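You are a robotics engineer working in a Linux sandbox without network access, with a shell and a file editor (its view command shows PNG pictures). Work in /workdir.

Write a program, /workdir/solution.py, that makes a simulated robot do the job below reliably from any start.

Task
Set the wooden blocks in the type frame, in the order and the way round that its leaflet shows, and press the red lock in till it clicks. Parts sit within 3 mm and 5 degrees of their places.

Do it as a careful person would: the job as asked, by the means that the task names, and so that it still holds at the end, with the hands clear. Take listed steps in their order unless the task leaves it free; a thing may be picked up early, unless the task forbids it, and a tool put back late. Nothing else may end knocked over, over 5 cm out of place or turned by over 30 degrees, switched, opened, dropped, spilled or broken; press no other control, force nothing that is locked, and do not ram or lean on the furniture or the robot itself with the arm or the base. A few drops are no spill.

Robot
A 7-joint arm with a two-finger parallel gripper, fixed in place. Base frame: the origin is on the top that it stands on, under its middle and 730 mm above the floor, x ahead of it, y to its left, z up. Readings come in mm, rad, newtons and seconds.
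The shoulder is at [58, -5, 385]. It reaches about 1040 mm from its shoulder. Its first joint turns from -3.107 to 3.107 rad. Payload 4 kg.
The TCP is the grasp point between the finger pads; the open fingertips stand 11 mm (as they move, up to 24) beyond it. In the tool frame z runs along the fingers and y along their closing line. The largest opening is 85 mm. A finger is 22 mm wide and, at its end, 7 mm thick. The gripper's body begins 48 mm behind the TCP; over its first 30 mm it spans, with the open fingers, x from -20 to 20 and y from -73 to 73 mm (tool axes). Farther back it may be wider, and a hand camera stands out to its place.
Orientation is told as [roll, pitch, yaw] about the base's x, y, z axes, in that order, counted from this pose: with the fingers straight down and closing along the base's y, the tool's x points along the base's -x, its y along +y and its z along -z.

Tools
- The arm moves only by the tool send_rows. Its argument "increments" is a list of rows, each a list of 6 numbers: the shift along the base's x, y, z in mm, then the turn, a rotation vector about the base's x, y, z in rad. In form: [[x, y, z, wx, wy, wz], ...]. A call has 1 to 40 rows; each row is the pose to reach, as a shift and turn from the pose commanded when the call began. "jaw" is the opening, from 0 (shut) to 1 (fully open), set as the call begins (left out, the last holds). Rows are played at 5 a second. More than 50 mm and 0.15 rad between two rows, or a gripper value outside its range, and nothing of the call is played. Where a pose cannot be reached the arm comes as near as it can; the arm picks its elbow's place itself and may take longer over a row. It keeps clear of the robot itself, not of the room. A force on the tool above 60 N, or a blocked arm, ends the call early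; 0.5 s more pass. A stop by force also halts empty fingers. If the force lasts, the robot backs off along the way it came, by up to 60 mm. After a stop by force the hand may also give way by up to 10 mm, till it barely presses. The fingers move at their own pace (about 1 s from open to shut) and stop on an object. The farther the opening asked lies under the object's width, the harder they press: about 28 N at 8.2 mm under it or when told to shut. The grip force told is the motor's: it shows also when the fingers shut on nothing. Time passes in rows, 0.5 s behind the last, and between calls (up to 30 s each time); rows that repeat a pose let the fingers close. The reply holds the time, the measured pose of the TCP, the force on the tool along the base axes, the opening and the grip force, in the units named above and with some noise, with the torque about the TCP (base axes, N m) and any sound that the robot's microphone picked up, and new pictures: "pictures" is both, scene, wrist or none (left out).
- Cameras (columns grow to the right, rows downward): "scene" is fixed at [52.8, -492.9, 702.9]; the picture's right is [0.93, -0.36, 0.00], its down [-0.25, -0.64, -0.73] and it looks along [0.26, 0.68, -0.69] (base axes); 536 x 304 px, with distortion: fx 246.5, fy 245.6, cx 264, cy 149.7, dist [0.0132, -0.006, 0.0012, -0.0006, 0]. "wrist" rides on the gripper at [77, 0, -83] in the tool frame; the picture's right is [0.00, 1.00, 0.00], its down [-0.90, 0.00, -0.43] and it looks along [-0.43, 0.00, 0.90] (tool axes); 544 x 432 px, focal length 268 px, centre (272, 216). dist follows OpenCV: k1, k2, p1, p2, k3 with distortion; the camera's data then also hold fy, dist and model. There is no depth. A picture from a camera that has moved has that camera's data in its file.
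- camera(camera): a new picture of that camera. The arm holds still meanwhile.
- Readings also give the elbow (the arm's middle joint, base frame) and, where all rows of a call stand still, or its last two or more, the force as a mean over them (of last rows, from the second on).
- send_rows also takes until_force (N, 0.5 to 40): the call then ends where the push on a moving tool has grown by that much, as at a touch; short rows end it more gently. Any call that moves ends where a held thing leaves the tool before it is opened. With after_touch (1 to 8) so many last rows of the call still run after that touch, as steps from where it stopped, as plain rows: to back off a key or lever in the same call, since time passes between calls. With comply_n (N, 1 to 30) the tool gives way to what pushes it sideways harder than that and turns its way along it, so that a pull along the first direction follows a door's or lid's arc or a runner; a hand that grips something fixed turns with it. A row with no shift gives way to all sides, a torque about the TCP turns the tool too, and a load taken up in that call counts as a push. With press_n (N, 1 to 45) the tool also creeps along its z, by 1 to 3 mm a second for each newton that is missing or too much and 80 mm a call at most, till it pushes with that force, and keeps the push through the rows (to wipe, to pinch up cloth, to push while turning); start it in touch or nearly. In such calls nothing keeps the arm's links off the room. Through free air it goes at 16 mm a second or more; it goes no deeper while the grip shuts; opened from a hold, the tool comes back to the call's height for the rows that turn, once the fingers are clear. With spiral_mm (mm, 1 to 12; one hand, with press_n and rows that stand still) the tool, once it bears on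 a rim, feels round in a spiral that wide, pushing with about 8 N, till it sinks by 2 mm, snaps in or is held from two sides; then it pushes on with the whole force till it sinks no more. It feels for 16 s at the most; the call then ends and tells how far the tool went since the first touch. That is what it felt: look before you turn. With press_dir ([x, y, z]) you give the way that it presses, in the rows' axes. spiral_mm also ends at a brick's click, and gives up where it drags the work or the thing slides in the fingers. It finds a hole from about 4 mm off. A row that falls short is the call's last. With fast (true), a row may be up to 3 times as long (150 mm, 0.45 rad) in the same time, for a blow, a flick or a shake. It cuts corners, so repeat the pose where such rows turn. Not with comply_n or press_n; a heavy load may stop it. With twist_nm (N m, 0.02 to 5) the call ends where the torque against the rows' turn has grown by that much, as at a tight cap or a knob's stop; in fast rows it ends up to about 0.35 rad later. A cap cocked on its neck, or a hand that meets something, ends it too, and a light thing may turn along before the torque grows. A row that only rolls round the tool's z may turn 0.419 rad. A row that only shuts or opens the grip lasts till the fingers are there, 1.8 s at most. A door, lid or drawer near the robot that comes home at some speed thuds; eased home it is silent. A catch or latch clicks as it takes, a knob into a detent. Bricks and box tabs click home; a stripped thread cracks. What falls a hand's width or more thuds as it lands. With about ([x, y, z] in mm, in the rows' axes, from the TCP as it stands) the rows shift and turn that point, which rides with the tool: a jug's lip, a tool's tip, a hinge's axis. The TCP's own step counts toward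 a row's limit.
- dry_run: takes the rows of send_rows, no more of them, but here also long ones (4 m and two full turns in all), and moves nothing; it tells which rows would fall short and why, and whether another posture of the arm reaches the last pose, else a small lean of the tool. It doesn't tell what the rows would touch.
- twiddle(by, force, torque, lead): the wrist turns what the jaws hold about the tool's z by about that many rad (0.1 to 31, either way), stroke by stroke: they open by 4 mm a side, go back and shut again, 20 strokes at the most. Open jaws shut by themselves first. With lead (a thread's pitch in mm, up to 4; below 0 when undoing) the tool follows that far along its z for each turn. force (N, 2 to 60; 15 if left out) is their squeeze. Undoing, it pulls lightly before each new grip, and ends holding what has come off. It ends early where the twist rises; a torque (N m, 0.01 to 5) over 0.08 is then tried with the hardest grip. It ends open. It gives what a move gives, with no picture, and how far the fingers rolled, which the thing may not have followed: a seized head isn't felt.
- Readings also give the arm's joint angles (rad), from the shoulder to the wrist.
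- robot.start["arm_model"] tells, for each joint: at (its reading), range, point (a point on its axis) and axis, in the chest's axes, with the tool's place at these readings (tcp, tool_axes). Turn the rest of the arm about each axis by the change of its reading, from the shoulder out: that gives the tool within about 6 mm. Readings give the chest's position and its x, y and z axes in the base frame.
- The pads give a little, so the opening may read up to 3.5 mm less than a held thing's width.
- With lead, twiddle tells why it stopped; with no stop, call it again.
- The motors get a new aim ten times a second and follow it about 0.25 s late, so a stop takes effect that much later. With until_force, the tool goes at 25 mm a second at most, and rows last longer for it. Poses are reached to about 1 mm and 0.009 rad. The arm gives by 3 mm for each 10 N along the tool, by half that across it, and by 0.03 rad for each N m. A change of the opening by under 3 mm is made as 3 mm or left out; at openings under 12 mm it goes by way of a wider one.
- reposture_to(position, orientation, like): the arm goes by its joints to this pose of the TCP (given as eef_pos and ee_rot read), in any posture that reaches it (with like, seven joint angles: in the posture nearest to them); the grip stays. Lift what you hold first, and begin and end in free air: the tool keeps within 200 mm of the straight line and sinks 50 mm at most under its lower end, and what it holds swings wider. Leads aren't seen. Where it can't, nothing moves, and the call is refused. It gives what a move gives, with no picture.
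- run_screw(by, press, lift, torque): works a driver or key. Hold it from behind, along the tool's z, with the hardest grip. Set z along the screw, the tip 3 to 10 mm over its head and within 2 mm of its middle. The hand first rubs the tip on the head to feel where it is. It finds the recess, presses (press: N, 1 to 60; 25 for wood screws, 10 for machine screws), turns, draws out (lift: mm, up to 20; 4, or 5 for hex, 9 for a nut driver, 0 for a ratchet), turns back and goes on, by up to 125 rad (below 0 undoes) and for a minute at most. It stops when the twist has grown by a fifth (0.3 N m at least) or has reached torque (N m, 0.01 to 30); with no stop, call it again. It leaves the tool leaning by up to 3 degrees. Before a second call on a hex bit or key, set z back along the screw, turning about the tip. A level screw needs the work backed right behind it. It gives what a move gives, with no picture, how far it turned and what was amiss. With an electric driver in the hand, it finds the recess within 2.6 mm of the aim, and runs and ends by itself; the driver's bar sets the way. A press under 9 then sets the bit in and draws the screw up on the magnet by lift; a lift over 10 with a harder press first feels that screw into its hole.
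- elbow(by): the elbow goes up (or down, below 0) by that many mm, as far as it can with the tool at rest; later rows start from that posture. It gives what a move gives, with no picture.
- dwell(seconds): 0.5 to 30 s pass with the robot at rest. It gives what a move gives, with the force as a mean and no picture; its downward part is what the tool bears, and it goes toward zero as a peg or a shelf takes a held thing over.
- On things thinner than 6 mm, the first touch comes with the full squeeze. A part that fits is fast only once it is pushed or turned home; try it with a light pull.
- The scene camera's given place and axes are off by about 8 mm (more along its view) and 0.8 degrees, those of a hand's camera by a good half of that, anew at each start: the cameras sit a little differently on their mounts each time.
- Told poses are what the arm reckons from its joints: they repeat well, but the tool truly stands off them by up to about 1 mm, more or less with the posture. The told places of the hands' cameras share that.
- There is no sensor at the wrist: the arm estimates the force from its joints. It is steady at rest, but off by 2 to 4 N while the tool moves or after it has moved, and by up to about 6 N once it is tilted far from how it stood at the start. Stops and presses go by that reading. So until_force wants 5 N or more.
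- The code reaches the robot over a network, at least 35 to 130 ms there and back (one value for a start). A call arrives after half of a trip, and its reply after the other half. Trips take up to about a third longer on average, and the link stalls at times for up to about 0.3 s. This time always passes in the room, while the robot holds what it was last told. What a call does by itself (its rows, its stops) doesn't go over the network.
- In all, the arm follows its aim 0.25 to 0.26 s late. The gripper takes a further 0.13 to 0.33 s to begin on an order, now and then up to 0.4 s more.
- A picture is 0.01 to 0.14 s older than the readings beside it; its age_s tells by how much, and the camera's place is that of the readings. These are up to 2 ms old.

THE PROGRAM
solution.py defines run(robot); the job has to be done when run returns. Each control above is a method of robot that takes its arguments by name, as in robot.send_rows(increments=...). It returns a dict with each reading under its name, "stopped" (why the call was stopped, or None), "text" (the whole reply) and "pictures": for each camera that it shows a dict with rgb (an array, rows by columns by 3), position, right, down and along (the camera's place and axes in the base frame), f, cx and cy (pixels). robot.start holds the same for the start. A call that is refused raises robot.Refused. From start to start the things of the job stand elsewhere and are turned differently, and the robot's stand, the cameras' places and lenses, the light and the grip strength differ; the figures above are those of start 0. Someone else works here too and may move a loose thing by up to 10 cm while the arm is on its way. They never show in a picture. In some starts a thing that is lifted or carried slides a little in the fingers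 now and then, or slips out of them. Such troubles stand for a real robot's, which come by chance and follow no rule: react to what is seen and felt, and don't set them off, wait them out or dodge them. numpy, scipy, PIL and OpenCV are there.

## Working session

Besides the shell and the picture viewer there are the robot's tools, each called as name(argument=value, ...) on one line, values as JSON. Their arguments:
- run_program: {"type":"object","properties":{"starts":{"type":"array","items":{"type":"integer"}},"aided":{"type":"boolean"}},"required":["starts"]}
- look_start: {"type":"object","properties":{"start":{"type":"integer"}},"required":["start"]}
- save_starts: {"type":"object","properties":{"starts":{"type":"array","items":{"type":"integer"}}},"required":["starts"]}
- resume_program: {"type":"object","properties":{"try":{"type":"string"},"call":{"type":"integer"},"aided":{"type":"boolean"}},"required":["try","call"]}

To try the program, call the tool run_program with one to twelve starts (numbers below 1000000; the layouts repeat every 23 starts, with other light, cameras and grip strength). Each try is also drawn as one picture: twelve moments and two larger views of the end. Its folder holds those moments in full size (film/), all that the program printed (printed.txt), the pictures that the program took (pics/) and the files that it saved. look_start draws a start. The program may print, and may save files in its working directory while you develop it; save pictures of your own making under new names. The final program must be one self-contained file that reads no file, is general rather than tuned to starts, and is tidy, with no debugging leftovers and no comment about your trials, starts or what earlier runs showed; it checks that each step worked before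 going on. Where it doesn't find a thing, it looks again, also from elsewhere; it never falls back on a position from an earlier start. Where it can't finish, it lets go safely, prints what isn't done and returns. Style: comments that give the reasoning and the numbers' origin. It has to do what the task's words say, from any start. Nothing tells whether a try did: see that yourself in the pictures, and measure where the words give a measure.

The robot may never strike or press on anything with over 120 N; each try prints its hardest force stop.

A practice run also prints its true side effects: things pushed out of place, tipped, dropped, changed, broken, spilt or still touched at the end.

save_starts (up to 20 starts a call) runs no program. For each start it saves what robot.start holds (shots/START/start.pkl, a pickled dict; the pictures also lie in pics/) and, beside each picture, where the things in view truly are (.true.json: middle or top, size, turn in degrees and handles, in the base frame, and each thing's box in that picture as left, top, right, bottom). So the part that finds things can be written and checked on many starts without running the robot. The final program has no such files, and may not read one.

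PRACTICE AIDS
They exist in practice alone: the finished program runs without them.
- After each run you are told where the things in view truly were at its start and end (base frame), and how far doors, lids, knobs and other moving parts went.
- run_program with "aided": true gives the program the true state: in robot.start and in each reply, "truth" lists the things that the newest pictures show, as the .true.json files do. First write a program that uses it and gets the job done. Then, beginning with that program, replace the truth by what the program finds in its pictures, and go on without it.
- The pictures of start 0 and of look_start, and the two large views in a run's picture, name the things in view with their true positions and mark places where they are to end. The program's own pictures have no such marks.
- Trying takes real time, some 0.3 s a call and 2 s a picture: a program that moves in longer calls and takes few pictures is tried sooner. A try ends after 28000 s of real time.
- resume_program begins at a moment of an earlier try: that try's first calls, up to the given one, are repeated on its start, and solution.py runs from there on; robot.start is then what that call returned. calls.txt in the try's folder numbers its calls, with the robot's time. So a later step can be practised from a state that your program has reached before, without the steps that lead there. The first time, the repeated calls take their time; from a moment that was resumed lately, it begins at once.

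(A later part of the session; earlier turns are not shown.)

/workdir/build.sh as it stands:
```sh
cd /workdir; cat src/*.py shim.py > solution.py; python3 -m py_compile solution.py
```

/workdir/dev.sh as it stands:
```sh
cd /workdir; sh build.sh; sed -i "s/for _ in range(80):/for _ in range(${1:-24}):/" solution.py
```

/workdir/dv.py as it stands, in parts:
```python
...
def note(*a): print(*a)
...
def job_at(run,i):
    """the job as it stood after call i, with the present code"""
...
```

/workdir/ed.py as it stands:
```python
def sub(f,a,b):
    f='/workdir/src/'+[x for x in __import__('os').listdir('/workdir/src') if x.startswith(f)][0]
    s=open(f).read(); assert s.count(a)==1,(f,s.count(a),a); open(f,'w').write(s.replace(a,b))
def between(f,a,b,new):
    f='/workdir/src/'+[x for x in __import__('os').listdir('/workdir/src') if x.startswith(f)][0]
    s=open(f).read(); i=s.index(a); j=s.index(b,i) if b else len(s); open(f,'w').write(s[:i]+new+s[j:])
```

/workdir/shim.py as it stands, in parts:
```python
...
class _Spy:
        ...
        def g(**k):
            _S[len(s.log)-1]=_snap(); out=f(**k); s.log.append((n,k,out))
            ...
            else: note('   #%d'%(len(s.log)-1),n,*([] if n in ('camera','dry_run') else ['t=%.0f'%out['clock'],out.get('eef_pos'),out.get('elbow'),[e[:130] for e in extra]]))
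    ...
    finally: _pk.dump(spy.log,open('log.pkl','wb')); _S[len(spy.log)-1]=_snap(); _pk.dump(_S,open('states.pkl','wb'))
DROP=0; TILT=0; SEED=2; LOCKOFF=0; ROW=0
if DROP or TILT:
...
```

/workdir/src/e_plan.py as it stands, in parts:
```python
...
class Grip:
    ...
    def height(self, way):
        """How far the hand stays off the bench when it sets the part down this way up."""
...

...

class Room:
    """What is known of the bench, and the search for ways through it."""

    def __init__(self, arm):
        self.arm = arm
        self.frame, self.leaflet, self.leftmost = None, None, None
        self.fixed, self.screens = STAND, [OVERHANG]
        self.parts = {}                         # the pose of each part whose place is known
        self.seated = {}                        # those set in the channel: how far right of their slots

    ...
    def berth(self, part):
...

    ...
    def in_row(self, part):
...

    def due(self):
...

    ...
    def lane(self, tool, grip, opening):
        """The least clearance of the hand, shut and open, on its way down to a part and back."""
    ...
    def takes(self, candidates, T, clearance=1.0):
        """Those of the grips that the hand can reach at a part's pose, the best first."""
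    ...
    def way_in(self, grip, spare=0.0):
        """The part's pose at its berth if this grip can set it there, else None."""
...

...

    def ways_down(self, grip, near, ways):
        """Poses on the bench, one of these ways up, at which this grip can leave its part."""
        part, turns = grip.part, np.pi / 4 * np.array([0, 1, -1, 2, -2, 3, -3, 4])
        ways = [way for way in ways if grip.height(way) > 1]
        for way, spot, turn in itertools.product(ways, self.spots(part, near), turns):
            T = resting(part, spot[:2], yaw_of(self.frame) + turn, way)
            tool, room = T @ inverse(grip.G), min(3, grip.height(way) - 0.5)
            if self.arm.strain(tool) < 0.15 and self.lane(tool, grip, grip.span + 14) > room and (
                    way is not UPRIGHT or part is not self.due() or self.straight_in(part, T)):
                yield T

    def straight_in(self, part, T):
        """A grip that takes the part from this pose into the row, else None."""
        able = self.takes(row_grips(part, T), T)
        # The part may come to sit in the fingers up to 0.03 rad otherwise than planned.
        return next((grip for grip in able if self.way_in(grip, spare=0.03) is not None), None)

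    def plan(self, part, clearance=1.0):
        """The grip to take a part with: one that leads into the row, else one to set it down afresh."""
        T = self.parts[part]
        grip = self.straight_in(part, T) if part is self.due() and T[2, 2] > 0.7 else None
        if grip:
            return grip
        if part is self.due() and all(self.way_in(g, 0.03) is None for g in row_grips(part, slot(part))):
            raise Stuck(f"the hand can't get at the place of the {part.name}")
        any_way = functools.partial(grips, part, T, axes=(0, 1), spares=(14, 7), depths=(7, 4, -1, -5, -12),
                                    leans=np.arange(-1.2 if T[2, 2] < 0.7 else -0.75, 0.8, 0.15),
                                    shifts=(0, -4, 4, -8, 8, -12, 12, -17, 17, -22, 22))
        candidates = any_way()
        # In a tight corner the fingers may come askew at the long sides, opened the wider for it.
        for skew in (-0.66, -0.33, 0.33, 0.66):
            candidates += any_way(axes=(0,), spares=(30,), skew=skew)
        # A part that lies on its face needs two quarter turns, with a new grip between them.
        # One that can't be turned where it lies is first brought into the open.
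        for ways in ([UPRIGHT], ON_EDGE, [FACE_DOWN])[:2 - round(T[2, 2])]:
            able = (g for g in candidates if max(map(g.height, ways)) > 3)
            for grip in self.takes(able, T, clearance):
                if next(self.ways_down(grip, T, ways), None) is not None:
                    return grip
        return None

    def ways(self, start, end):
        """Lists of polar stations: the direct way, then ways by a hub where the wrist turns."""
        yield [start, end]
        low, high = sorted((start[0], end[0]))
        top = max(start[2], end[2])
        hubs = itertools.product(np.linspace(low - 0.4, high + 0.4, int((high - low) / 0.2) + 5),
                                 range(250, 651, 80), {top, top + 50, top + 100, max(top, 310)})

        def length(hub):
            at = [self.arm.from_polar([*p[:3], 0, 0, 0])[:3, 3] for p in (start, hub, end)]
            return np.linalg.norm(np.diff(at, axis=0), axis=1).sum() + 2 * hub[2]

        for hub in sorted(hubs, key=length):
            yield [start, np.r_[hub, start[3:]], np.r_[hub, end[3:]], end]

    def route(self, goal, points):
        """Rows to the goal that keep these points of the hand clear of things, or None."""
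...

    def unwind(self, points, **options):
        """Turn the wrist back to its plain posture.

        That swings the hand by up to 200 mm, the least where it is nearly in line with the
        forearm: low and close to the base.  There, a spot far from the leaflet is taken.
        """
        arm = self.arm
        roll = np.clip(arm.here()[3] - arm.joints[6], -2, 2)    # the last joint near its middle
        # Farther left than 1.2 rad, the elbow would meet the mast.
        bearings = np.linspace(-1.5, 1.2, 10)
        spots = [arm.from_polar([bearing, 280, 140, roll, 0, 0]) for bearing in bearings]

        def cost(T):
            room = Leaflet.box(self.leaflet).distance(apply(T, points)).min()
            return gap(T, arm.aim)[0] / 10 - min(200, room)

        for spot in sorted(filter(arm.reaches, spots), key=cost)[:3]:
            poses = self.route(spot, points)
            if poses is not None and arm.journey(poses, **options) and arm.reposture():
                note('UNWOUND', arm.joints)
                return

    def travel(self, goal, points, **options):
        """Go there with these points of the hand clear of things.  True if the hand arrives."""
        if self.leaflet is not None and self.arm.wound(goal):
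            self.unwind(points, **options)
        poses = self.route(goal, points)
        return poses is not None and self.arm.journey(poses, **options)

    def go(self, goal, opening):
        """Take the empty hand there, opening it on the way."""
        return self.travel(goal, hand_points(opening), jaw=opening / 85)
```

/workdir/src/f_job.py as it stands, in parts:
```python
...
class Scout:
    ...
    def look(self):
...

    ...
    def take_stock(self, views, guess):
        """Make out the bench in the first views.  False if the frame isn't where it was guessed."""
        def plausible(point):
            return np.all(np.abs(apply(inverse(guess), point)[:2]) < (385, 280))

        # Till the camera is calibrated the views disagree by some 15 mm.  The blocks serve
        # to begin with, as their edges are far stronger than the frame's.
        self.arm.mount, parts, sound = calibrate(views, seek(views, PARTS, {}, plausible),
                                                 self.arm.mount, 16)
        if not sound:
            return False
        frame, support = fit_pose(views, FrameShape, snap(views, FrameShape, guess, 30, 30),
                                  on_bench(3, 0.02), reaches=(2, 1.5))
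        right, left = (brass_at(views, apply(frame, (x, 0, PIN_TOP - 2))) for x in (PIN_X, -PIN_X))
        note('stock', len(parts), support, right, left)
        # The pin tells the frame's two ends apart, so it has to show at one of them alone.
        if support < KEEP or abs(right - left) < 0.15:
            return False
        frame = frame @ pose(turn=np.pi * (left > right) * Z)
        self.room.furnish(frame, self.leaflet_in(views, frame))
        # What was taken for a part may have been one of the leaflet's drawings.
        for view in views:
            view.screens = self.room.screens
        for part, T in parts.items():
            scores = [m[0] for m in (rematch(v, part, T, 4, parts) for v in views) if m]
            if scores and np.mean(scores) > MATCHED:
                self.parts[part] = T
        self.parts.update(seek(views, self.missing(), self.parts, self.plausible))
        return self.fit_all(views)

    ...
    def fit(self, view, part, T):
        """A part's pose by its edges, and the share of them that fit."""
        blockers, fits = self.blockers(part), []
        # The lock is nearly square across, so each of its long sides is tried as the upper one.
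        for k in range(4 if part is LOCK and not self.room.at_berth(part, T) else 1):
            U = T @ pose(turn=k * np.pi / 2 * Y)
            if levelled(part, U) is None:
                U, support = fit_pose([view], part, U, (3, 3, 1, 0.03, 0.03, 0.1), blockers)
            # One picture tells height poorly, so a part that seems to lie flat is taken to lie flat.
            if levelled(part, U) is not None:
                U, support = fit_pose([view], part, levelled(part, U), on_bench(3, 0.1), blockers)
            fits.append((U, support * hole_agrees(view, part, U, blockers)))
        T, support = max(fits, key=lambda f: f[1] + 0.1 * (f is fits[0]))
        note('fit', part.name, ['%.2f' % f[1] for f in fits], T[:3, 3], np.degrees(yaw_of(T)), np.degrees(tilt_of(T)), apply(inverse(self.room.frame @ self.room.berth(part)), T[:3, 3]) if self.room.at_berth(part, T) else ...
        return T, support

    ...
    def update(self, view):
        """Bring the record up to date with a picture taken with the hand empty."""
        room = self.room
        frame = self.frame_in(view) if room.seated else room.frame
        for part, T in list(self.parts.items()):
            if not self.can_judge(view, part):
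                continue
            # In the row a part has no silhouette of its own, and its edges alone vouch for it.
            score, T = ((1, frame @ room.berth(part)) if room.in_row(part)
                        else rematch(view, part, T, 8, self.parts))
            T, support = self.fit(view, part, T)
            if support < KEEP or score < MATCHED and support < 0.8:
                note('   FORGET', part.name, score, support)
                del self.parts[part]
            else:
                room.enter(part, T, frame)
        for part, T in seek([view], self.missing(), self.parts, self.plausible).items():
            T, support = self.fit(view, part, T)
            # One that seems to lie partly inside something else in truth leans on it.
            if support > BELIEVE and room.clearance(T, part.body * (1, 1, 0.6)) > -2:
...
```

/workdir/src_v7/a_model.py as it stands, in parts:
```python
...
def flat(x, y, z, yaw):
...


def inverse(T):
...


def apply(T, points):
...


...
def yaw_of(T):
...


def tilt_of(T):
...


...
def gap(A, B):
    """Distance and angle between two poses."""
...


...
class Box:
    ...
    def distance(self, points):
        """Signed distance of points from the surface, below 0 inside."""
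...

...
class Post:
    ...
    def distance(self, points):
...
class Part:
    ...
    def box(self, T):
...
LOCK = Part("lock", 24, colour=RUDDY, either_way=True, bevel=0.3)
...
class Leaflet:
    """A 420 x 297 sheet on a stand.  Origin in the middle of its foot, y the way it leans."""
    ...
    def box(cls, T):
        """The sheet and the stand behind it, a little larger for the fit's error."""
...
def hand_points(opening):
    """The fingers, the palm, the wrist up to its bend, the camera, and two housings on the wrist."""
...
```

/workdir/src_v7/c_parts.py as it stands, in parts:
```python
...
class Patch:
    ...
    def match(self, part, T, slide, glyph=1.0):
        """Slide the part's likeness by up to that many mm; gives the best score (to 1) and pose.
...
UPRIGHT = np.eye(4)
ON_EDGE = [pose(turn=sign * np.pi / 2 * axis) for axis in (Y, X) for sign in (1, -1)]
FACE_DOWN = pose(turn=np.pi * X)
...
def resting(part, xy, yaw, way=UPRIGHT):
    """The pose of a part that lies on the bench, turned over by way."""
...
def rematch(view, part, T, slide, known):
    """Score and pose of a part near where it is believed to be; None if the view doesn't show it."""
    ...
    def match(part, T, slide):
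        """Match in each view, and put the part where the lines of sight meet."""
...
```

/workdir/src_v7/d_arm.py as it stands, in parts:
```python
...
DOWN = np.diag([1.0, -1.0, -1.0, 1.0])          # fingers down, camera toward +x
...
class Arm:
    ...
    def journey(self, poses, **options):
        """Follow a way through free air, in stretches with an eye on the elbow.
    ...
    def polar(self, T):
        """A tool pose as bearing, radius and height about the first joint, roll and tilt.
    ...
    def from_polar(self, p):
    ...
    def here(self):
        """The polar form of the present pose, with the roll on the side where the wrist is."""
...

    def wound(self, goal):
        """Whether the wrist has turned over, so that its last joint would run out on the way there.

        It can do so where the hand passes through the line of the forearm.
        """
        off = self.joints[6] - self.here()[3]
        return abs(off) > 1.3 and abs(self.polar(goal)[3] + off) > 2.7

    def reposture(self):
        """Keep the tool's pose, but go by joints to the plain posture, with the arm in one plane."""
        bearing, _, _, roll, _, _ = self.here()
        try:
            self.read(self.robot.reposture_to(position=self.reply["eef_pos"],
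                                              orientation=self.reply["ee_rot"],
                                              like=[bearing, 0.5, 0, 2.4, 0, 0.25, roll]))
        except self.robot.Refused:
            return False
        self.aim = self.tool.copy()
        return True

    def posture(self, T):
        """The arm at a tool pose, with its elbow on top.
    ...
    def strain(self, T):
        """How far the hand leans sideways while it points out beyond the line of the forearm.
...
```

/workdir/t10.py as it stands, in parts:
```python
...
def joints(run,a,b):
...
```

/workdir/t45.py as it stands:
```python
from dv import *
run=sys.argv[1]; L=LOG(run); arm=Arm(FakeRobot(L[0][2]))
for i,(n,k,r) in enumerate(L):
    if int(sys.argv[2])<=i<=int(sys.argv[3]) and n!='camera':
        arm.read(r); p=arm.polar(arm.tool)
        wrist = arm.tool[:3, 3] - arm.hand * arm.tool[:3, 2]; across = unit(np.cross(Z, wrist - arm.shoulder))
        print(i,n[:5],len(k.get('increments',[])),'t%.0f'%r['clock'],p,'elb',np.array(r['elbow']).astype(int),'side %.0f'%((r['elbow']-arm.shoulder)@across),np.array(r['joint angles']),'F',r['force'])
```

```bash
cd /workdir; export OMP_NUM_THREADS=1; grep -n "fit lock" runs/036_start92/notes.txt | head -12; cat > t57.py <<'E'
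import re,glob
for f in sorted(glob.glob('runs/03*/notes.txt')+glob.glob('runs/02[3-9]*/notes.txt')):
    for i,l in enumerate(open(f)):
        m=re.match(r"fit lock \['(.*)', '(.*)', '(.*)', '(.*)'\]",l)
        if m:
            s=list(map(float,m.groups()))
            if max(s[1:])>s[0]+0.1 and s[0]>0.3: print(f[5:-10],i,l.strip()[:110])
E
python3 t57.py; python3 t45.py 036_start92 162 192 | cut -c1-200
```

```text
37:fit lock ['0.93', '0.68', '0.00', '0.68'] [395.57  66.52  10.5 ] 130.5 0.0 
125:fit lock ['0.94', '0.65', '0.00', '0.65'] [396.44  66.96  10.5 ] 129.39 0.0 
184:fit lock ['1.00', '0.56', '0.00', '0.56'] [396.05  66.61  10.5 ] 129.46 0.0 
213:fit lock ['1.00', '0.52', '0.00', '0.52'] [396.09  66.52  10.5 ] 128.88 0.0 
283:fit lock ['0.61', '0.75', '0.00', '0.75'] [397.16  65.    12.  ] 110.86 90.0 
304:fit lock ['0.57', '0.00', '0.00', '1.00'] [394.99  67.04  10.5 ] 129.03 0.0 
327:fit lock ['0.96', '0.78', '0.00', '0.78'] [396.02  66.74  10.5 ] 129.46 0.0 
365:fit lock ['0.00', '0.00', '0.89', '0.00'] [423.88 -17.54  10.5 ] -56.02 180.0 
368:fit lock ['0.96', '0.00', '0.00', '0.00'] [423.99 -17.3   10.5 ] -56.03 180.0 
370:fit lock ['0.84', '0.00', '0.00', '0.00'] [423.8  -17.72  10.5 ] -55.08 180.0 
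391:fit lock ['0.71', '0.00', '0.00', '0.00'] [424.24 -17.22  10.5 ] 124.16 180.0 
419:fit lock ['0.36', '0.00', '0.00', '0.00'] [394.62 -18.9   10.5 ] 90.07 0.0 
036_start92 282 fit lock ['0.61', '0.75', '0.00', '0.75'] [397.16  65.    12.  ] 110.86 90.0
036_start92 303 fit lock ['0.57', '0.00', '0.00', '1.00'] [394.99  67.04  10.5 ] 129.03 0.0
036_start92 431 fit lock ['0.47', '0.61', '0.00', '0.61'] [410.41  -4.44  12.  ] -174.06 90.0
036_start92 502 fit lock ['0.36', '0.61', '0.00', '0.61'] [407.01  -0.76  12.  ] -174.26 90.0
036_start92 573 fit lock ['0.40', '0.60', '0.00', '0.60'] [404.02   2.52  12.  ] -171.34 90.0
163 send_ 4 t302 [  0.34 298.89 123.5   -0.65  -0.05  -0.02] elb [262 102 738] side 18 [ 0.49  0.57  0.14  2.37 -0.16  0.2  -0.53] F [-0.6, 1.1, -0.3]
164 send_ 4 t303 [  0.33 304.5  116.7   -0.31  -0.09  -0.05] elb [265 118 732] side 23 [ 0.55  0.59  0.17  2.37 -0.    0.14 -0.38] F [-0.5, 0.3, 0.0]
165 send_ 4 t305 [  0.31 309.13 109.3    0.04  -0.14  -0.06] elb [265 140 723] side 34 [ 0.62  0.63  0.22  2.38  0.15  0.1  -0.25] F [1.5, 0.8, 0.1]
166 send_ 4 t306 [  0.3  313.8  103.     0.39  -0.18  -0.09] elb [264 163 714] side 48 [ 0.7   0.67  0.29  2.38  0.31  0.07 -0.1 ] F [0.4, 0.8, -0.7]
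167 send_ 4 t308 [  0.28 319.23  96.8    0.74  -0.23  -0.11] elb [259 191 701] side 67 [0.79 0.71 0.37 2.38 0.46 0.03 0.04] F [0.3, 3.4, 0.8]
168 send_ 4 t309 [  0.27 323.66  90.     1.08  -0.27  -0.14] elb [251 223 686] side 89 [ 0.88  0.77  0.45  2.38  0.61 -0.01  0.18] F [1.3, 1.7, -0.9]
169 send_ 4 t311 [  0.25 328.93  82.8    1.42  -0.32  -0.16] elb [241 254 665] side 113 [ 0.97  0.83  0.54  2.38  0.74 -0.05  0.33] F [1.2, 0.3, -0.2]
170 elbow 0 t316 [  0.25 329.12  82.6    1.43  -0.32  -0.16] elb [271 211 680] side 61 [ 0.81  0.79  0.31  2.37 -1.28 -0.14  2.37] F [-0.8, 3.4, 0.4]
171 send_ 4 t317 [  0.23 333.68  75.4    1.78  -0.37  -0.18] elb [263 241 662] side 80 [ 0.89  0.84  0.38  2.36 -1.2  -0.14  2.58] F [-0.4, 1.7, 0.1]
172 send_ 3 t319 [  0.22 337.67  70.9    2.04  -0.4   -0.2 ] elb [252 267 646] side 102 [ 0.96  0.89  0.46  2.35 -1.04 -0.11  2.64] F [-1.0, 0.5, -1.3]
174 elbow 0 t321 [  0.22 337.91  70.9    2.04  -0.4   -0.2 ] elb [299 206 663] side 25 [ 0.73  0.85  0.14  2.34 -1.39 -0.35  3.01] F [-1.9, 0.5, -0.4]
175 send_ 4 t323 [  0.22 337.92  71.3    1.71  -0.36  -0.18] elb [308 184 670] side 17 [ 0.66  0.82  0.1   2.34 -1.39 -0.33  2.72] F [0.7, 0.5, 1.4]
176 send_ 4 t324 [  0.22 338.73  71.7    1.38  -0.32  -0.16] elb [317 160 676] side 7 [ 0.58  0.8   0.06  2.33 -1.43 -0.31  2.49] F [0.6, 0.3, -0.8]
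177 send_ 4 t326 [  0.22 339.3   72.3    1.05  -0.28  -0.14] elb [323 138 681] side -3 [ 0.5   0.79  0.01  2.32 -1.49 -0.3   2.27] F [-1.1, 0.7, -0.7]
178 send_ 4 t327 [  0.21 339.43  73.     0.72  -0.23  -0.12] elb [326 122 686] side -4 [ 0.45  0.77  0.01  2.32 -1.52 -0.25  2.01] F [0.7, 2.1, -1.6]
179 send_ 4 t328 [  0.21 339.93  73.     0.4   -0.19  -0.1 ] elb [329 108 688] side -3 [ 0.4   0.76  0.01  2.3  -1.65 -0.19  1.87] F [-0.6, 1.3, 0.2]
180 send_ 4 t330 [  0.21 340.56  73.5    0.07  -0.15  -0.07] elb [334  88 691] side -12 [ 0.33  0.76 -0.03  2.28 -1.84 -0.18  1.77] F [0.2, 0.6, 0.6]
181 send_ 4 t331 [  0.2  341.07  73.6   -0.26  -0.11  -0.06] elb [340  65 692] side -22 [ 0.25  0.75 -0.07  2.27 -1.99 -0.18  1.64] F [-0.2, 1.0, -0.4]
182 send_ 4 t333 [  0.2  340.79  74.2   -0.6   -0.07  -0.03] elb [346  36 691] side -39 [ 0.15  0.76 -0.15  2.24 -2.16 -0.21  1.52] F [-0.5, -0.9, -0.9]
183 send_ 3 t334 [  0.2  341.32  75.1   -0.84  -0.03  -0.01] elb [349  16 690] side -50 [ 0.07  0.76 -0.21  2.22 -2.3  -0.23  1.46] F [0.5, 0.5, -1.5]
184 send_ 3 t335 [  0.2  341.44  75.1   -1.09  -0.    -0.  ] elb [350   4 689] side -53 [ 0.03  0.76 -0.23  2.21 -2.4  -0.23  1.33] F [-2.3, 1.3, -0.6]
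186 send_ 1 t337 [  0.2  343.05  57.4   -1.08   0.     0.  ] elb [363  15 675] side -44 [ 0.07  0.81 -0.17  2.21 -2.37 -0.18  1.31] F [0.0, 0.3, 0.6]
187 send_ 9 t339 [  0.2  342.62  33.2   -1.08   0.     0.  ] elb [379  37 654] side -26 [ 0.13  0.87 -0.09  2.2  -2.34 -0.09  1.27] F [0.6, 0.2, -1.0]
188 send_ 1 t341 [  0.2  342.73  33.1   -1.07  -0.    -0.  ] elb [379  37 654] side -26 [ 0.13  0.87 -0.09  2.2  -2.34 -0.09  1.27] F [0.4, 0.4, -0.9]
189 send_ 4 t342 [  0.2  342.01  75.3   -1.07  -0.    -0.  ] elb [350   5 689] side -52 [ 0.04  0.76 -0.22  2.21 -2.43 -0.23  1.38] F [-0.1, 1.6, -0.2]
190 send_ 11 t344 [  0.01 318.31 100.1   -1.43   0.    -0.  ] elb [317 -41 715] side -42 [-0.14  0.67 -0.19  2.29 -2.59 -0.22  1.17] F [-0.2, 1.8, -0.6]
191 send_ 9 t346 [ -0.6  279.31 140.2   -2.     0.    -0.  ] elb [ 199 -152  751] side -47 [-0.8   0.52 -0.26  2.39 -2.67 -0.27  0.67] F [1.5, 1.2, -1.0]
192 repos 0 t356 [ -0.6  279.87 139.8   -2.     0.01  -0.01] elb [ 222 -120  754] side -7 [-0.61  0.5   0.    2.4  -0.02  0.24 -1.96] F [-1.0, 1.2, -1.7]
```

```bash
cd /workdir; export OMP_NUM_THREADS=1; for f in runs/0[23]*/notes.txt; do n=$(grep -c UNWOUND $f); l=$(grep -c "^LOST" $f); e=$(grep -c "^EXAMINE" $f); i=$(grep -c INJECTED $f); if [ $n -gt 0 -o $l -gt 0 ]; then echo $f unw $n lost $l exam $e inj $i; fi; done; ls runs/0[23]*/notes.txt | wc -l
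```

```text
runs/020_start25/notes.txt unw 0 lost 4 exam 5 inj 3
runs/020_start72/notes.txt unw 0 lost 4 exam 4 inj 3
runs/020_start76/notes.txt unw 0 lost 6 exam 3 inj 2
runs/021_start69/notes.txt unw 2 lost 3 exam 1 inj 0
runs/021_start74/notes.txt unw 0 lost 3 exam 1 inj 0
runs/026_start12/notes.txt unw 0 lost 1 exam 0 inj 0
runs/033_start42/notes.txt unw 0 lost 2 exam 1 inj 0
runs/033_start65/notes.txt unw 0 lost 1 exam 3 inj 0
runs/034_start65/notes.txt unw 0 lost 1 exam 7 inj 0
runs/034_start92/notes.txt unw 2 lost 1 exam 1 inj 0
runs/034_start93/notes.txt unw 0 lost 2 exam 1 inj 0
runs/034_start95/notes.txt unw 0 lost 1 exam 0 inj 0
runs/034_start97/notes.txt unw 0 lost 3 exam 1 inj 0
runs/036_start65/notes.txt unw 0 lost 2 exam 2 inj 0
runs/036_start92/notes.txt unw 2 lost 5 exam 5 inj 0
33
```

```bash
cd /workdir; export OMP_NUM_THREADS=1; python3 - <<'E'
from ed import *
between('d','''    def wound(self, goal):''','''    def reposture(self):''','''    def twist(self):
        """The last joint's angle less the roll: near 0, but near half a turn once the wrist has turned over.

        It can turn over where the hand passes through the line of the forearm.
        """
        return self.joints[6] - self.here()[3]

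''')
between('e','''    def unwind(self, points, **options):''','''    def go(self''','''    def unwind(self, points, **options):
        """Turn the wrist back to its plain posture.  True if that was done.

        It swings the hand by up to 200 mm, the least where that is nearly in line with the
        forearm: low and close to the base.  There, a spot far from the leaflet is taken.
        """
        arm = self.arm
        roll = np.clip(-arm.twist(), -2, 2)     # the last joint near its middle
        # Farther left than 1.2 rad, the elbow would meet the mast.
        spots = [arm.from_polar([bearing, 280, 140, roll, 0, 0]) for bearing in np.linspace(-1.5, 1.2, 10)]

        def cost(T):
            room = Leaflet.box(self.leaflet).distance(apply(T, points)).min()
            return gap(T, arm.aim)[0] / 10 - min(200, room)

        for spot in sorted(filter(arm.reaches, spots), key=cost)[:3]:
            poses = self.route(spot, points)
            if poses is not None and not arm.journey(poses, **options):
                return False
            if poses is not None and arm.reposture():
                note('UNWOUND', arm.joints)
                return True
        return False

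    def travel(self, goal, points, **options):
        """Go there with these points of the hand clear of things.  True if the hand arrives."""
        arm = self.arm
        # With the wrist turned over, the last joint may run out on the way.
        if self.leaflet is not None and abs(arm.twist()) > 1.3 and abs(arm.polar(goal)[3] + arm.twist()) > 2.7:
            if not self.unwind(points, **options) and arm.reply["stopped"]:
                return False
        poses = self.route(goal, points)
        return poses is not None and arm.journey(poses, **options)

''')
sub('f','''            return False
        view = self.scout.look()
        self.scout.update(view)
        if part in self.parts and tilt_of''','''            return False
        # A wrist that has turned over is better put right while the hand is empty.
        if abs(arm.twist()) > 2 and tilt_of(arm.aim @ DOWN) < 0.2 and room.unwind(hand_points(grip.opening)):
            return False
        view = self.scout.look()
        self.scout.update(view)
        if part in self.parts and tilt_of''')
sub('f','''            score, T = ((1, frame @ room.berth(part)) if room.in_row(part)
                        else rematch(view, part, T, 8, self.parts))
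            T, support = self.fit(view, part, T)
''','''            score, *starts = ((1, frame @ room.berth(part)) if room.in_row(part)
                              else (*rematch(view, part, T, 8, self.parts), T))
            T, support = max((self.fit(view, part, U) for U in starts), key=lambda f: f[1])
''')
sub('f','''f[1] + 0.1 * (f is fits[0]))''','''f[1] + 0.15 * (f is fits[0]))''')
sub('e','''class Room:
''','''def bench_grips(part, T, ways, askew=False):
    """Grips with which the part can be left on the bench, one of these ways up.

    Askew, the fingers come at the long sides of a lying part, opened the wider for it.
    """
    found = functools.partial(grips, part, T, leans=np.arange(-1.2 if T[2, 2] < 0.7 else -0.75, 0.8, 0.15),
                              shifts=(0, -4, 4, -8, 8, -12, 12, -17, 17, -22, 22), depths=(7, 4, -1, -5, -12))
    if askew:
        found = [g for skew in (-0.66, -0.33, 0.33, 0.66) for g in found(axes=(0,), spares=(30,), skew=skew)]
    else:
        found = found(axes=(0, 1), spares=(14, 7))
    return [grip for grip in found if max(map(grip.height, ways)) > 3]


def stages(T):
    """The ways up in which to leave a part that lies at T, the better first; at last the present one.

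    One that lies on its face needs two quarter turns, with a new grip between them.
    """
    return ([UPRIGHT], ON_EDGE, [FACE_DOWN])[:2 - round(T[2, 2])][-2:]


class Room:
''')
between('e','''    def ways_down(self, grip, near, ways):''','''    def straight_in(''','''    def ways_down(self, grip, near, ways):
        """Poses on the bench, one of these ways up, at which this grip can leave its part.

        A part that is due has to lie so that the next grip brings it a step further.
        """
        part, turns = grip.part, np.pi / 4 * np.array([0, 1, -1, 2, -2, 3, -3, 4])
        for way in (way for way in ways if grip.height(way) > 1):
            lying, room = resting(part, (0, 0), 0, way), min(3, grip.height(way) - 0.5)
            onward = [] if way is UPRIGHT else bench_grips(part, lying, stages(lying)[0])
            for spot, turn in itertools.product(self.spots(part, near), turns):
                T = flat(*spot, yaw_of(self.frame) + turn) @ lying
                tool = T @ inverse(grip.G)
                if self.arm.strain(tool) < 0.15 and self.lane(tool, grip, grip.span + 14) > room and (
                        part is not self.due() or any(self.takes(onward, T))
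                        or way is UPRIGHT and self.straight_in(part, T)):
                    yield T

''')
between('e','''        any_way = functools.partial(''','''    def ways(self, start, end):''','''        # Coming askew is the last resort, and would jam a part that stands on end.
        for askew, ways in itertools.product((False, True) if abs(T[2, 1]) < 0.3 else (False,), stages(T)):
            for grip in self.takes(bench_grips(part, T, ways, askew), T, clearance):
                if next(self.ways_down(grip, T, ways), None) is not None:
                    return grip
        return None

''')
E
cat > t58.py <<'E'
from dv import *
def show(j,part):
    room=j.room; arm=j.arm
    for k in range(5):
        T=room.parts[part]; t=time.time(); g=room.plan(part)
        if g is None: print('none'); return
        tool=T@inverse(g.loose)
        print(T[:3,3],T[2,:3],'-> cost %.0f'%g.cost,'ax',g.axis,arm.polar(tool),'strain %.2f'%arm.strain(tool),'%.0fs'%(time.time()-t))
        if room.way_in(g) is not None and T[2,2]>0.7: print('in'); return
        del room.parts[part]; t=time.time()
        P=room.parts[part]=next(room.ways_down(g,T,[UPRIGHT,*ON_EDGE,FACE_DOWN])); print('    down',arm.polar(P@inverse(g.G)),'%.0fs'%(time.time()-t))
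show(job_at('036_start92',264),LOCK)
show(job_at('036_start92',210),LOCK)
E
timeout 500 python3 t58.py
```

```text
[409.77 -17.98  25.  ] [ 0.  1. -0.] -> cost 23 ax 0 [ -0.05 348.08  44.13   0.05   0.02  -0.3 ] strain 0.02 3s
    down [ -0.07 349.07  44.13   2.43   0.2    0.23] 1s
[406.41 -24.16  25.  ] [0. 1. 0.] -> cost 20 ax 0 [ -0.1  360.82  43.02  -0.68   0.47   0.58] strain 0.00 1s
    down [ -0.02 346.56  28.1   -1.55  -0.82  -0.01] 0s
[406.41 -24.16  10.5 ] [0. 0. 1.] -> cost 0 ax 1 [ -0.07 347.36  32.87   0.07   0.     0.  ] strain 0.00 0s
in
[423.9  -17.51  10.5 ] [ 0.  0. -1.] -> cost 15 ax 0 [ -0.03 371.55  31.52   0.63  -0.44   0.61] strain 0.00 3s
    down [  0.03 360.81  33.86  -1.6   -0.82   0.02] 1s
[420.55 -10.02  25.  ] [0. 1. 0.] -> cost 20 ax 0 [ -0.08 361.71  43.02   1.65   0.75   0.06] strain 0.00 1s
    down [  0.01 373.39  28.1    0.78  -0.58   0.58] 0s
[420.55 -10.02  10.5 ] [0. 0. 1.] -> cost 0 ax 1 [ -0.03 360.79  32.87  -0.76   0.     0.  ] strain 0.00 0s
in
```

```bash
cd /workdir; sed -i 's/^DROP=0; TILT=0; SEED=2/DROP=0.15; TILT=0.15; SEED=3/' shim.py; sh dev.sh 60; sed -i 's/^DROP=0.15; TILT=0.15; SEED=3/DROP=0; TILT=0; SEED=2/' shim.py; grep -n "^DROP" solution.py shim.py
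```

```text
solution.py:1985:DROP=0.15; TILT=0.15; SEED=3; LOCKOFF=0; ROW=0
shim.py:30:DROP=0; TILT=0; SEED=2; LOCKOFF=0; ROW=0
```

run_program(starts=[115,116,117,118,119,120,127,121])

```text
start 115: the program ran to its end; ended at 576 s after 339 calls; force stops 0; side effects: none; picture: runs/037_start115/film.png
truly, at the start (base frame, mm): drop block middle [492.0, 72.0, 12.0], turned 168.0 degrees; letter t block middle [320.0, 199.0, 12.0], turned -72.0 degrees; letter n block middle [662.0, 216.0, 12.0], turned -72.0 degrees; letter i block middle [174.0, -27.0, 12.0], turned 149.0 degrees; letter r block middle [612.0, 288.0, 12.0], turned -18.0 degrees; letter p block middle [302.0, -189.0, 12.0], turned -27.0 degrees; leaf block middle [342.0, -25.0, 12.0], turned -105.0 degrees; red lock middle [396.0, 66.0, 10.0], turned -51.0 degrees
truly, at the end (base frame, mm): drop block middle [254.0, 21.0, 20.0], turned 45.0 degrees; letter t block middle [275.0, 41.0, 20.0], turned 45.0 degrees; letter n block middle [299.0, 67.0, 20.0], turned 45.0 degrees; letter i block middle [321.0, 87.0, 20.0], turned -135.0 degrees; letter r block middle [340.0, 107.0, 20.0], turned 45.0 degrees; letter p block middle [366.0, 132.0, 20.0], turned 45.0 degrees; leaf block middle [393.0, 160.0, 20.0], turned 45.0 degrees; red lock middle [419.0, 185.0, 18.0], turned -135.0 degrees; type leaflet middle [227.0, 343.0, 133.0], turned 56.0 degrees; scrap tray middle [650.0, 417.0, 13.0], turned 45.0 degrees

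start 116: the program ran to its end; ended at 355 s after 183 calls; force stops 0; side effects: type i on the floor; picture: runs/037_start116/film.png
truly, at the start (base frame, mm): drop block middle [390.0, 298.0, 12.0], turned -31.0 degrees; letter t block middle [460.0, 83.0, 12.0], turned -42.0 degrees; letter n block middle [462.0, -28.0, 12.0], turned -131.0 degrees; letter i block middle [173.0, -25.0, 12.0], turned 20.0 degrees; letter r block middle [354.0, -3.0, 12.0], turned -61.0 degrees; letter p block middle [236.0, -176.0, 12.0], turned -96.0 degrees; leaf block middle [567.0, 137.0, 12.0], turned -3.0 degrees; red lock middle [285.0, -60.0, 10.0], turned 49.0 degrees
truly, at the end (base frame, mm): drop block middle [254.0, 21.0, 20.0], turned 45.0 degrees; letter t block middle [274.0, 42.0, 20.0], turned 45.0 degrees; letter n block middle [300.0, 66.0, 20.0], turned -135.0 degrees; letter r block middle [354.0, -3.0, 12.0], turned -61.0 degrees; letter p block middle [236.0, -176.0, 12.0], turned -96.0 degrees; leaf block middle [567.0, 137.0, 12.0], turned -3.0 degrees; red lock middle [285.0, -60.0, 10.0], turned 49.0 degrees; type leaflet middle [163.0, 408.0, 133.0], turned 41.0 degrees; scrap tray middle [650.0, 417.0, 13.0], turned 45.0 degrees
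truly, parts that move: kit box inner wall turns from 90 (shut) to 0 (open) degrees: 0 at the start, 0 to 0 on the way, 0 at the end; kit box wall top turns from 90 (shut) to 0 (open) degrees: -0 at the start, -0 to -0 on the way, -0 at the end
Not done: the I was not found.  The lock is not pressed in; blocks not set: I, R, P, leaf.

start 117: the program ran to its end; ended at 826 s after 474 calls; force stops 0; side effects: none; picture: runs/037_start117/film.png
truly, at the start (base frame, mm): drop block middle [644.0, -277.0, 12.0], turned -115.0 degrees; letter t block middle [478.0, -304.0, 12.0], turned -136.0 degrees; letter n block middle [241.0, -295.0, 12.0], turned -161.0 degrees; letter i block middle [396.0, -290.0, 12.0], turned 86.0 degrees; letter r block middle [631.0, -166.0, 12.0], turned -147.0 degrees; letter p block middle [297.0, -95.0, 12.0], turned 126.0 degrees; leaf block middle [184.0, -376.0, 12.0], turned 139.0 degrees; red lock middle [546.0, -103.0, 10.0], turned 27.0 degrees; type leaflet middle [432.0, 70.0, 133.0], turned -4.0 degrees
truly, at the end (base frame, mm): drop block middle [244.0, -215.0, 20.0], turned 0.0 degrees; letter t block middle [273.0, -215.0, 20.0], turned 0.0 degrees; letter n block middle [309.0, -215.0, 20.0], turned 180.0 degrees; letter i block middle [338.0, -215.0, 20.0], turned 180.0 degrees; letter r block middle [367.0, -215.0, 20.0], turned 0.0 degrees; letter p block middle [402.0, -215.0, 20.0], turned 0.0 degrees; leaf block middle [442.0, -215.0, 20.0], turned 0.0 degrees; red lock middle [477.0, -215.0, 18.0], turned 180.0 degrees; type leaflet middle [432.0, 70.0, 133.0], turned -4.0 degrees; scrap tray middle [805.0, -215.0, 13.0], turned 0.0 degrees

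start 118: the program ran to its end; ended at 350 s after 206 calls; force stops 0; side effects: none; picture: runs/037_start118/film.png
truly, at the start (base frame, mm): drop block middle [358.0, 434.0, 12.0], turned -107.0 degrees; letter t block middle [93.0, 319.0, 12.0], turned 85.0 degrees; letter n block middle [183.0, 452.0, 12.0], turned 132.0 degrees; letter i block middle [585.0, 315.0, 12.0], turned -43.0 degrees; letter r block middle [468.0, 182.0, 12.0], turned -139.0 degrees; letter p block middle [571.0, 477.0, 12.0], turned -126.0 degrees; leaf block middle [475.0, 484.0, 12.0], turned 122.0 degrees; red lock middle [282.0, 404.0, 10.0], turned 67.0 degrees; type leaflet middle [454.0, 16.0, 133.0], turned -175.0 degrees
truly, at the end (base frame, mm): drop block middle [456.0, 315.0, 20.0], turned 180.0 degrees; letter t block middle [427.0, 315.0, 20.0], turned 180.0 degrees; letter n block middle [391.0, 315.0, 20.0], turned 0.0 degrees; letter i block middle [361.0, 315.0, 20.0], turned 0.0 degrees; letter r block middle [333.0, 315.0, 20.0], turned 180.0 degrees; letter p block middle [298.0, 315.0, 20.0], turned 180.0 degrees; leaf block middle [259.0, 315.0, 20.0], turned -180.0 degrees; red lock middle [258.0, 413.0, 10.0], turned 178.0 degrees; scrap tray middle [-105.0, 315.0, 13.0], turned 180.0 degrees; type leaflet middle [454.0, 20.0, 133.0], turned -176.0 degrees
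truly, parts that move: kit box inner wall turns from 90 (shut) to 0 (open) degrees: 0 at the start, 0 to 0 on the way, 0 at the end; kit box wall top turns from 90 (shut) to 0 (open) degrees: -0 at the start, -0 to -0 on the way, -0 at the end; kit box front wall turns from 90 (shut) to 0 (open) degrees: -0 at the start, -0 to -0 on the way, -0 at the end; kit box left front ear turns from 90 (shut) to 0 (open) degrees: -0 at the start, -0 to -0 on the way, -0 at the end
Not done: there is no free way for the lock.  The lock is not pressed in; blocks not set: none.
Traceback (most recent call last):
  File "solution.py", line 1982, in run
    try: _run(spy)
         ~~~~^^^^^
  File "solution.py", line 1955, in run
    job.withdraw()
    ~~~~~~~~~~~~^^
  File "solution.py", line 1944, in withdraw
    self.room.go(shifted(arm.aim, 50 * Z), 85)
    ~~~~~~~~~~~~^^^^^^^^^^^^^^^^^^^^^^^^^^^^^^
  File "solution.py", line 1419, in go
    return self.travel(goal, hand_points(opening), jaw=opening / 85)
           ~~~~~~~~~~~^^^^^^^^^^^^^^^^^^^^^^^^^^^^^^^^^^^^^^^^^^^^^^
  File "solution.py", line 1415, in travel
    return poses is not None and arm.journey(poses, **options)
                                 ~~~~~~~~~~~^^^^^^^^^^^^^^^^^^
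  File "solution.py", line 927, in journey
    raise Stuck("something that isn't seen is in the arm's way")
<run_path>.Stuck: something that isn't seen is in the arm's way

start 119: the program ran to its end; ended at 794 s after 481 calls; force stops 0; side effects: none; picture: runs/037_start119/film.png
truly, at the start (base frame, mm): drop block middle [599.0, 73.0, 12.0], turned 82.0 degrees; letter t block middle [556.0, 180.0, 12.0], turned 65.0 degrees; letter n block middle [356.0, 156.0, 12.0], turned -51.0 degrees; letter i block middle [247.0, -68.0, 12.0], turned -114.0 degrees; letter r block middle [473.0, 319.0, 12.0], turned 94.0 degrees; letter p block middle [477.0, 67.0, 12.0], turned -84.0 degrees; leaf block middle [461.0, -85.0, 12.0], turned 142.0 degrees; red lock middle [592.0, 243.0, 10.0], turned -140.0 degrees; type leaflet middle [252.0, 314.0, 133.0], turned 48.0 degrees
truly, at the end (base frame, mm): drop block middle [289.0, -14.0, 20.0], turned 45.0 degrees; letter t block middle [310.0, 6.0, 20.0], turned 45.0 degrees; letter n block middle [335.0, 31.0, 20.0], turned 45.0 degrees; letter i block middle [356.0, 52.0, 20.0], turned -135.0 degrees; letter r block middle [376.0, 73.0, 20.0], turned 45.0 degrees; letter p block middle [401.0, 98.0, 20.0], turned 45.0 degrees; leaf block middle [429.0, 125.0, 20.0], turned 45.0 degrees; red lock middle [454.0, 150.0, 18.0], turned 45.0 degrees; type leaflet middle [252.0, 314.0, 133.0], turned 48.0 degrees; scrap tray middle [686.0, 382.0, 13.0], turned 45.0 degrees

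start 120: the program ran to its end; ended at 521 s after 277 calls; force stops 0; side effects: none; picture: runs/037_start120/film.png
truly, at the start (base frame, mm): drop block middle [703.0, 283.0, 12.0], turned -144.0 degrees; letter t block middle [390.0, 351.0, 12.0], turned -73.0 degrees; letter n block middle [426.0, 98.0, 12.0], turned -47.0 degrees; letter i block middle [197.0, 95.0, 12.0], turned -102.0 degrees; letter r block middle [582.0, 105.0, 12.0], turned -136.0 degrees; letter p block middle [505.0, 90.0, 12.0], turned 47.0 degrees; leaf block middle [247.0, 184.0, 12.0], turned -111.0 degrees; red lock middle [619.0, 347.0, 10.0], turned -138.0 degrees; type leaflet middle [204.0, 465.0, 133.0], turned 40.0 degrees; scrap tray middle [686.0, 453.0, 13.0], turned 45.0 degrees
truly, at the end (base frame, mm): drop block middle [289.0, 56.0, 20.0], turned 45.0 degrees; letter t block middle [310.0, 77.0, 20.0], turned 45.0 degrees; letter n block middle [335.0, 102.0, 20.0], turned 45.0 degrees; letter i block middle [356.0, 123.0, 20.0], turned -135.0 degrees; letter r block middle [376.0, 142.0, 20.0], turned 45.0 degrees; letter p block middle [401.0, 167.0, 20.0], turned 45.0 degrees; leaf block middle [429.0, 196.0, 20.0], turned 45.0 degrees; red lock middle [454.0, 221.0, 18.0], turned 45.0 degrees; type leaflet middle [204.0, 465.0, 133.0], turned 40.0 degrees; scrap tray middle [686.0, 453.0, 13.0], turned 45.0 degrees

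start 127: the program ran to its end; ended at 661 s after 366 calls; force stops 0; side effects: none; picture: runs/037_start127/film.png
truly, at the start (base frame, mm): drop block middle [658.0, 211.0, 12.0], turned -135.0 degrees; letter t block middle [583.0, 149.0, 12.0], turned 12.0 degrees; letter n block middle [583.0, 262.0, 12.0], turned 50.0 degrees; letter i block middle [382.0, -8.0, 12.0], turned 150.0 degrees; letter r block middle [502.0, 333.0, 12.0], turned -76.0 degrees; letter p block middle [402.0, -132.0, 12.0], turned 179.0 degrees; leaf block middle [374.0, 246.0, 12.0], turned -116.0 degrees; red lock middle [484.0, -25.0, 10.0], turned 103.0 degrees; type leaflet middle [290.0, 399.0, 133.0], turned 48.0 degrees; scrap tray middle [721.0, 417.0, 13.0], turned 45.0 degrees
truly, at the end (base frame, mm): drop block middle [325.0, 21.0, 20.0], turned 45.0 degrees; letter t block middle [346.0, 42.0, 20.0], turned 45.0 degrees; letter n block middle [370.0, 67.0, 20.0], turned 45.0 degrees; letter i block middle [391.0, 88.0, 20.0], turned -135.0 degrees; letter r block middle [411.0, 108.0, 20.0], turned 45.0 degrees; letter p block middle [437.0, 132.0, 20.0], turned 45.0 degrees; leaf block middle [464.0, 160.0, 20.0], turned 45.0 degrees; red lock middle [489.0, 185.0, 18.0], turned -135.0 degrees; type leaflet middle [290.0, 399.0, 133.0], turned 48.0 degrees; scrap tray middle [721.0, 417.0, 13.0], turned 45.0 degrees

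start 121: the program ran to its end; ended at 491 s after 261 calls; force stops 0; side effects: none; picture: runs/037_start121/film.png
truly, at the start (base frame, mm): drop block middle [192.0, 439.0, 12.0], turned 78.0 degrees; letter t block middle [375.0, 413.0, 12.0], turned -157.0 degrees; letter n block middle [367.0, 570.0, 12.0], turned -162.0 degrees; letter i block middle [331.0, 91.0, 12.0], turned -66.0 degrees; letter r block middle [113.0, 393.0, 12.0], turned -158.0 degrees; letter p block middle [188.0, 94.0, 12.0], turned 74.0 degrees; leaf block middle [420.0, 269.0, 12.0], turned 155.0 degrees; red lock middle [456.0, 543.0, 10.0], turned 144.0 degrees; type leaflet middle [-66.0, 641.0, 134.0], turned 83.0 degrees; scrap tray middle [265.0, 755.0, 13.0], turned 90.0 degrees
truly, at the end (base frame, mm): drop block middle [265.0, 194.0, 20.0], turned 90.0 degrees; letter t block middle [265.0, 223.0, 20.0], turned 90.0 degrees; letter n block middle [265.0, 259.0, 20.0], turned -90.0 degrees; letter i block middle [265.0, 288.0, 20.0], turned 90.0 degrees; letter r block middle [265.0, 317.0, 20.0], turned 90.0 degrees; letter p block middle [265.0, 353.0, 20.0], turned 90.0 degrees; leaf block middle [265.0, 392.0, 20.0], turned 90.0 degrees; red lock middle [265.0, 427.0, 18.0], turned 90.0 degrees; scrap tray middle [265.0, 755.0, 13.0], turned 90.0 degrees; type leaflet middle [-66.0, 641.0, 134.0], turned 83.0 degrees
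truly, parts that move: kit box inner wall turns from 90 (shut) to 0 (open) degrees: 0 at the start, 0 to 0 on the way, 0 at the end; kit box wall top turns from 90 (shut) to 0 (open) degrees: -0 at the start, -0 to -0 on the way, -0 at the end
```

```bash
cd /workdir; export OMP_NUM_THREADS=1; for s in 115 116 118; do echo == $s; grep -n "TAKE\|SET DOWN\|LOST\|EXAMINE\|UNWOUND\|INJECTED\|blocked\|out of reach.*row [2-9]" runs/037_start$s/notes.txt | cut -c1-170; done; python3 t46.py 037 | cut -c1-150
```

```text
== 115
30:TAKE drop axis 1 cost 7.1 room 11.7 64 [-3.12  0.   24.33]
42:TAKE drop axis 1 cost 7.1 room 11.7 64 [-3.12  0.   24.33]
72:TAKE T axis 1 cost 7.1 room 11.7 64 [ 3.12  0.   24.33]
87:LOST T
128:EXAMINE [316.93  95.93  10.5 ] 3 T 0.86 [314.1  100.3   25.22] [-0.23  0.16  0.96] 7.66
129:TAKE T axis 0 cost 0.9 room 4.9 45 [-1.    0.   17.88]
142:SET DOWN T [434.79   3.11  10.5 ] [0. 0. 1.]
150:TAKE T axis 1 cost 7.1 room 11.7 64 [ 3.12  0.   24.33]
184:TAKE N axis 1 cost 2.7 room 11.7 64 [ 1.16  0.   23.56]
221:TAKE I axis 1 cost 9.9 room 3.6 64 [ 4.53 -0.   17.32]
237:SET DOWN I [ 321.68 -110.06   10.5 ] [0. 0. 1.]
247:TAKE I axis 1 cost 1.6 room 11.7 64 [-2.5   0.   22.37]
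266:INJECTED DROP I
267:LOST I
314:EXAMINE [326.18  90.32  10.5 ] 3 I 0.82 [323.57  95.18  22.81] [0.01 0.21 0.98] 7.2
315:TAKE I axis 1 cost 16.4 room 2.2 64 [-3.05 -0.   27.09]
354:TAKE R axis 1 cost 0.3 room 11.7 64 [ 0.    0.   22.37]
385:TAKE P axis 1 cost 0.3 room 11.7 64 [ 0.    0.   22.37]
417:TAKE leaf axis 1 cost 0.3 room 11.7 64 [ 0.    0.   22.37]
430:   #211 t=385 10  [374.7, -21.3, 84.0] F [-1.1, -5.4, 1.7] w 50.0 ['the forearm leant on something, up to 63 N', 'hardest press of base, trunk or arm so far: 61 N', '
477:TAKE lock axis 1 cost 0.3 room 11.7 64 [ 0.    0.   22.37]
492:INJECTED TILT lock
493:LOST lock
507:TAKE lock axis 0 cost 15.2 room 6.6 38 [ 7.85 -0.   21.42]
525:SET DOWN lock [378.22   3.09  25.  ] [ 0. -1.  0.]
544:TAKE lock axis 0 cost 21.9 room 9.5 38 [-1.48  0.   24.68]
570:SET DOWN lock [378.22   3.09  10.5 ] [0. 0. 1.]
582:TAKE lock axis 1 cost 0.3 room 11.7 64 [ 0.    0.   22.37]
== 116
29:TAKE drop axis 1 cost 7.1 room 11.7 64 [ 3.12  0.   24.33]
61:TAKE T axis 1 cost 7.1 room 11.7 64 [ 3.12  0.   24.33]
100:TAKE N axis 1 cost 2.7 room 11.7 64 [ 1.16  0.   23.56]
114:INJECTED DROP N
115:LOST N
159:EXAMINE [325.3   61.86  10.5 ] 3 N 0.84 [315.31  76.97  23.51] [ 0.04 -0.19  0.98] 7.64
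160:TAKE N axis 1 cost 15.9 room 3.4 64 [ 4.3   0.   27.13]
198:TAKE I axis 1 cost 9.9 room 3.7 64 [ 4.53  0.   17.32]
210:SET DOWN I [ 321.8  -137.91   10.5 ] [0. 0. 1.]
219:TAKE I axis 1 cost 1.6 room 11.7 64 [-2.5   0.   22.37]
235:INJECTED TILT I
236:LOST I
304:EXAMINE [253.56  20.89  18.5 ] 3 I 0.2 [279.85  31.27  55.57] [-0.21 -0.05  0.98] 42.03
337:EXAMINE [274.6   41.32  18.5 ] 3 I 0.0 [291.08  57.54  17.83] [0.08 0.   1.  ] 6.55
371:EXAMINE [299.78  66.56  18.5 ] 3 I 0.16 [282.07  42.08  38.19] [-0.11  0.12  0.99] 23.71
== 118
30:TAKE drop axis 1 cost 0.3 room 11.7 64 [ 0.    0.   22.37]
59:TAKE T axis 1 cost 0.3 room 11.7 64 [ 0.    0.   22.37]
71:   #43 t=102 27  [108.8, 366.6, 104.0] F [-1.6, 0.0, -2.8] w 49.9 ['the upper arm leant on something, up to 40 N', 'hardest press of base, trunk or arm so far: 60 N', 
103:TAKE N axis 1 cost 0.3 room 11.7 64 [ 0.    0.   22.37]
117:INJECTED DROP N
118:LOST N
162:EXAMINE [376.22 344.55  10.5 ] 3 N 0.87 [367.9  343.11  27.92] [-0.01 -0.01  1.  ] 17.14
163:TAKE N axis 1 cost 0.4 room 15.9 64 [ 0.    0.   22.37]
192:TAKE I axis 1 cost 1.6 room 11.7 64 [ 2.5  -0.   22.37]
221:TAKE R axis 1 cost 0.3 room 11.7 64 [ 0.    0.   22.37]
250:TAKE P axis 1 cost 0.3 room 11.7 64 [ 0.   -0.   22.37]
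281:TAKE leaf axis 1 cost 0.3 room 11.7 64 [ 0.    0.   22.37]
328:TAKE lock axis 1 cost 0.3 room 11.7 64 [ 0.    0.   22.37]
343:LOST lock
353:TAKE lock axis 1 cost 0.3 room 6.5 64 [-0.    0.   22.37]
360:TAKE lock axis 1 cost 30.7 room 4.2 64 [-5.39 -0.   27.96]
371:SET DOWN lock [259.92 414.31  10.5 ] [0. 0. 1.]
383:SET DOWN lock [259.92 414.31  10.5 ] [0. 0. 1.]
385:   #200 t=340 3  [236.4, 410.5, 69.3] F [-1.0, 1.3, -1.1] w 49.9 ['out of reach, approached as far as the arm can: row 2 (row 2: joint 7 at its end (1 is at the shoul
386:SET DOWN lock [259.92 414.31  10.5 ] [0. 0. 1.]
037_start115 211 10 side 3>239 z349 inplane 0.02>1.33 sideways -0.00>-0.67 j6 0.04>1.21 j5 -0.33 j7 -2.02
037_start115 250 4 side 44>171 z707 inplane -0.23>0.17 sideways -0.63>-0.23 j6 -0.51>0.40 j5 -1.13 j7 0.04
037_start116 115 11 side -29>-282 z263 inplane 0.05>1.02 sideways 0.00>0.94 j6 0.09>0.90 j5 0.59 j7 1.67
037_start117 65 11 side 71>199 z337 inplane 0.19>1.64 sideways 0.00>-0.70 j6 0.32>1.44 j5 -0.26 j7 -2.04
037_start118 43 27 side -6>-300 z307 inplane 0.12>0.33 sideways 0.00>1.09 j6 0.12>0.38 j5 0.80 j7 1.25
037_start118 45 4 side -179>-215 z494 inplane 0.33>0.10 sideways 1.09>0.98 j6 0.56>0.27 j5 -1.01 j7 3.07
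037_start118 195 4 side 52>170 z577 inplane -0.30>-0.08 sideways -0.50>-0.64 j6 -0.42>-0.05 j5 -1.25 j7 2.37
037_start119 302 19 side -15>-207 z434 inplane 0.80>0.39 sideways 0.00>0.95 j6 0.80>0.53 j5 0.13 j7 1.58
037_start119 360 4 side -40>-175 z543 inplane 0.43>0.48 sideways -0.64>-0.70 j6 -0.85>-1.38 j5 -1.60 j7 3.06
037_start119 406 4 side -150>-190 z415 inplane 0.56>0.79 sideways 0.53>0.81 j6 -0.59>-0.83 j5 -2.78 j7 1.57
037_start119 412 4 side -167>-210 z511 inplane 0.80>0.58 sideways 0.81>0.61 j6 -0.81>-0.65 j5 -2.61 j7 1.24
037_start120 237 4 side 133>187 z535 inplane -0.04>0.17 sideways -0.45>-0.57 j6 0.02>0.29 j5 -0.69 j7 1.39
037_start127 309 12 side 92>266 z351 inplane 0.39>0.94 sideways -0.00>-0.92 j6 0.51>0.84 j5 -0.46 j7 -1.65
037_start127 323 4 side -25>203 z608 inplane 0.23>-0.29 sideways -0.18>-0.43 j6 0.34>-0.36 j5 0.79 j7 -1.96
2006 [ 32.76  94.89 192.93 282.45]
```

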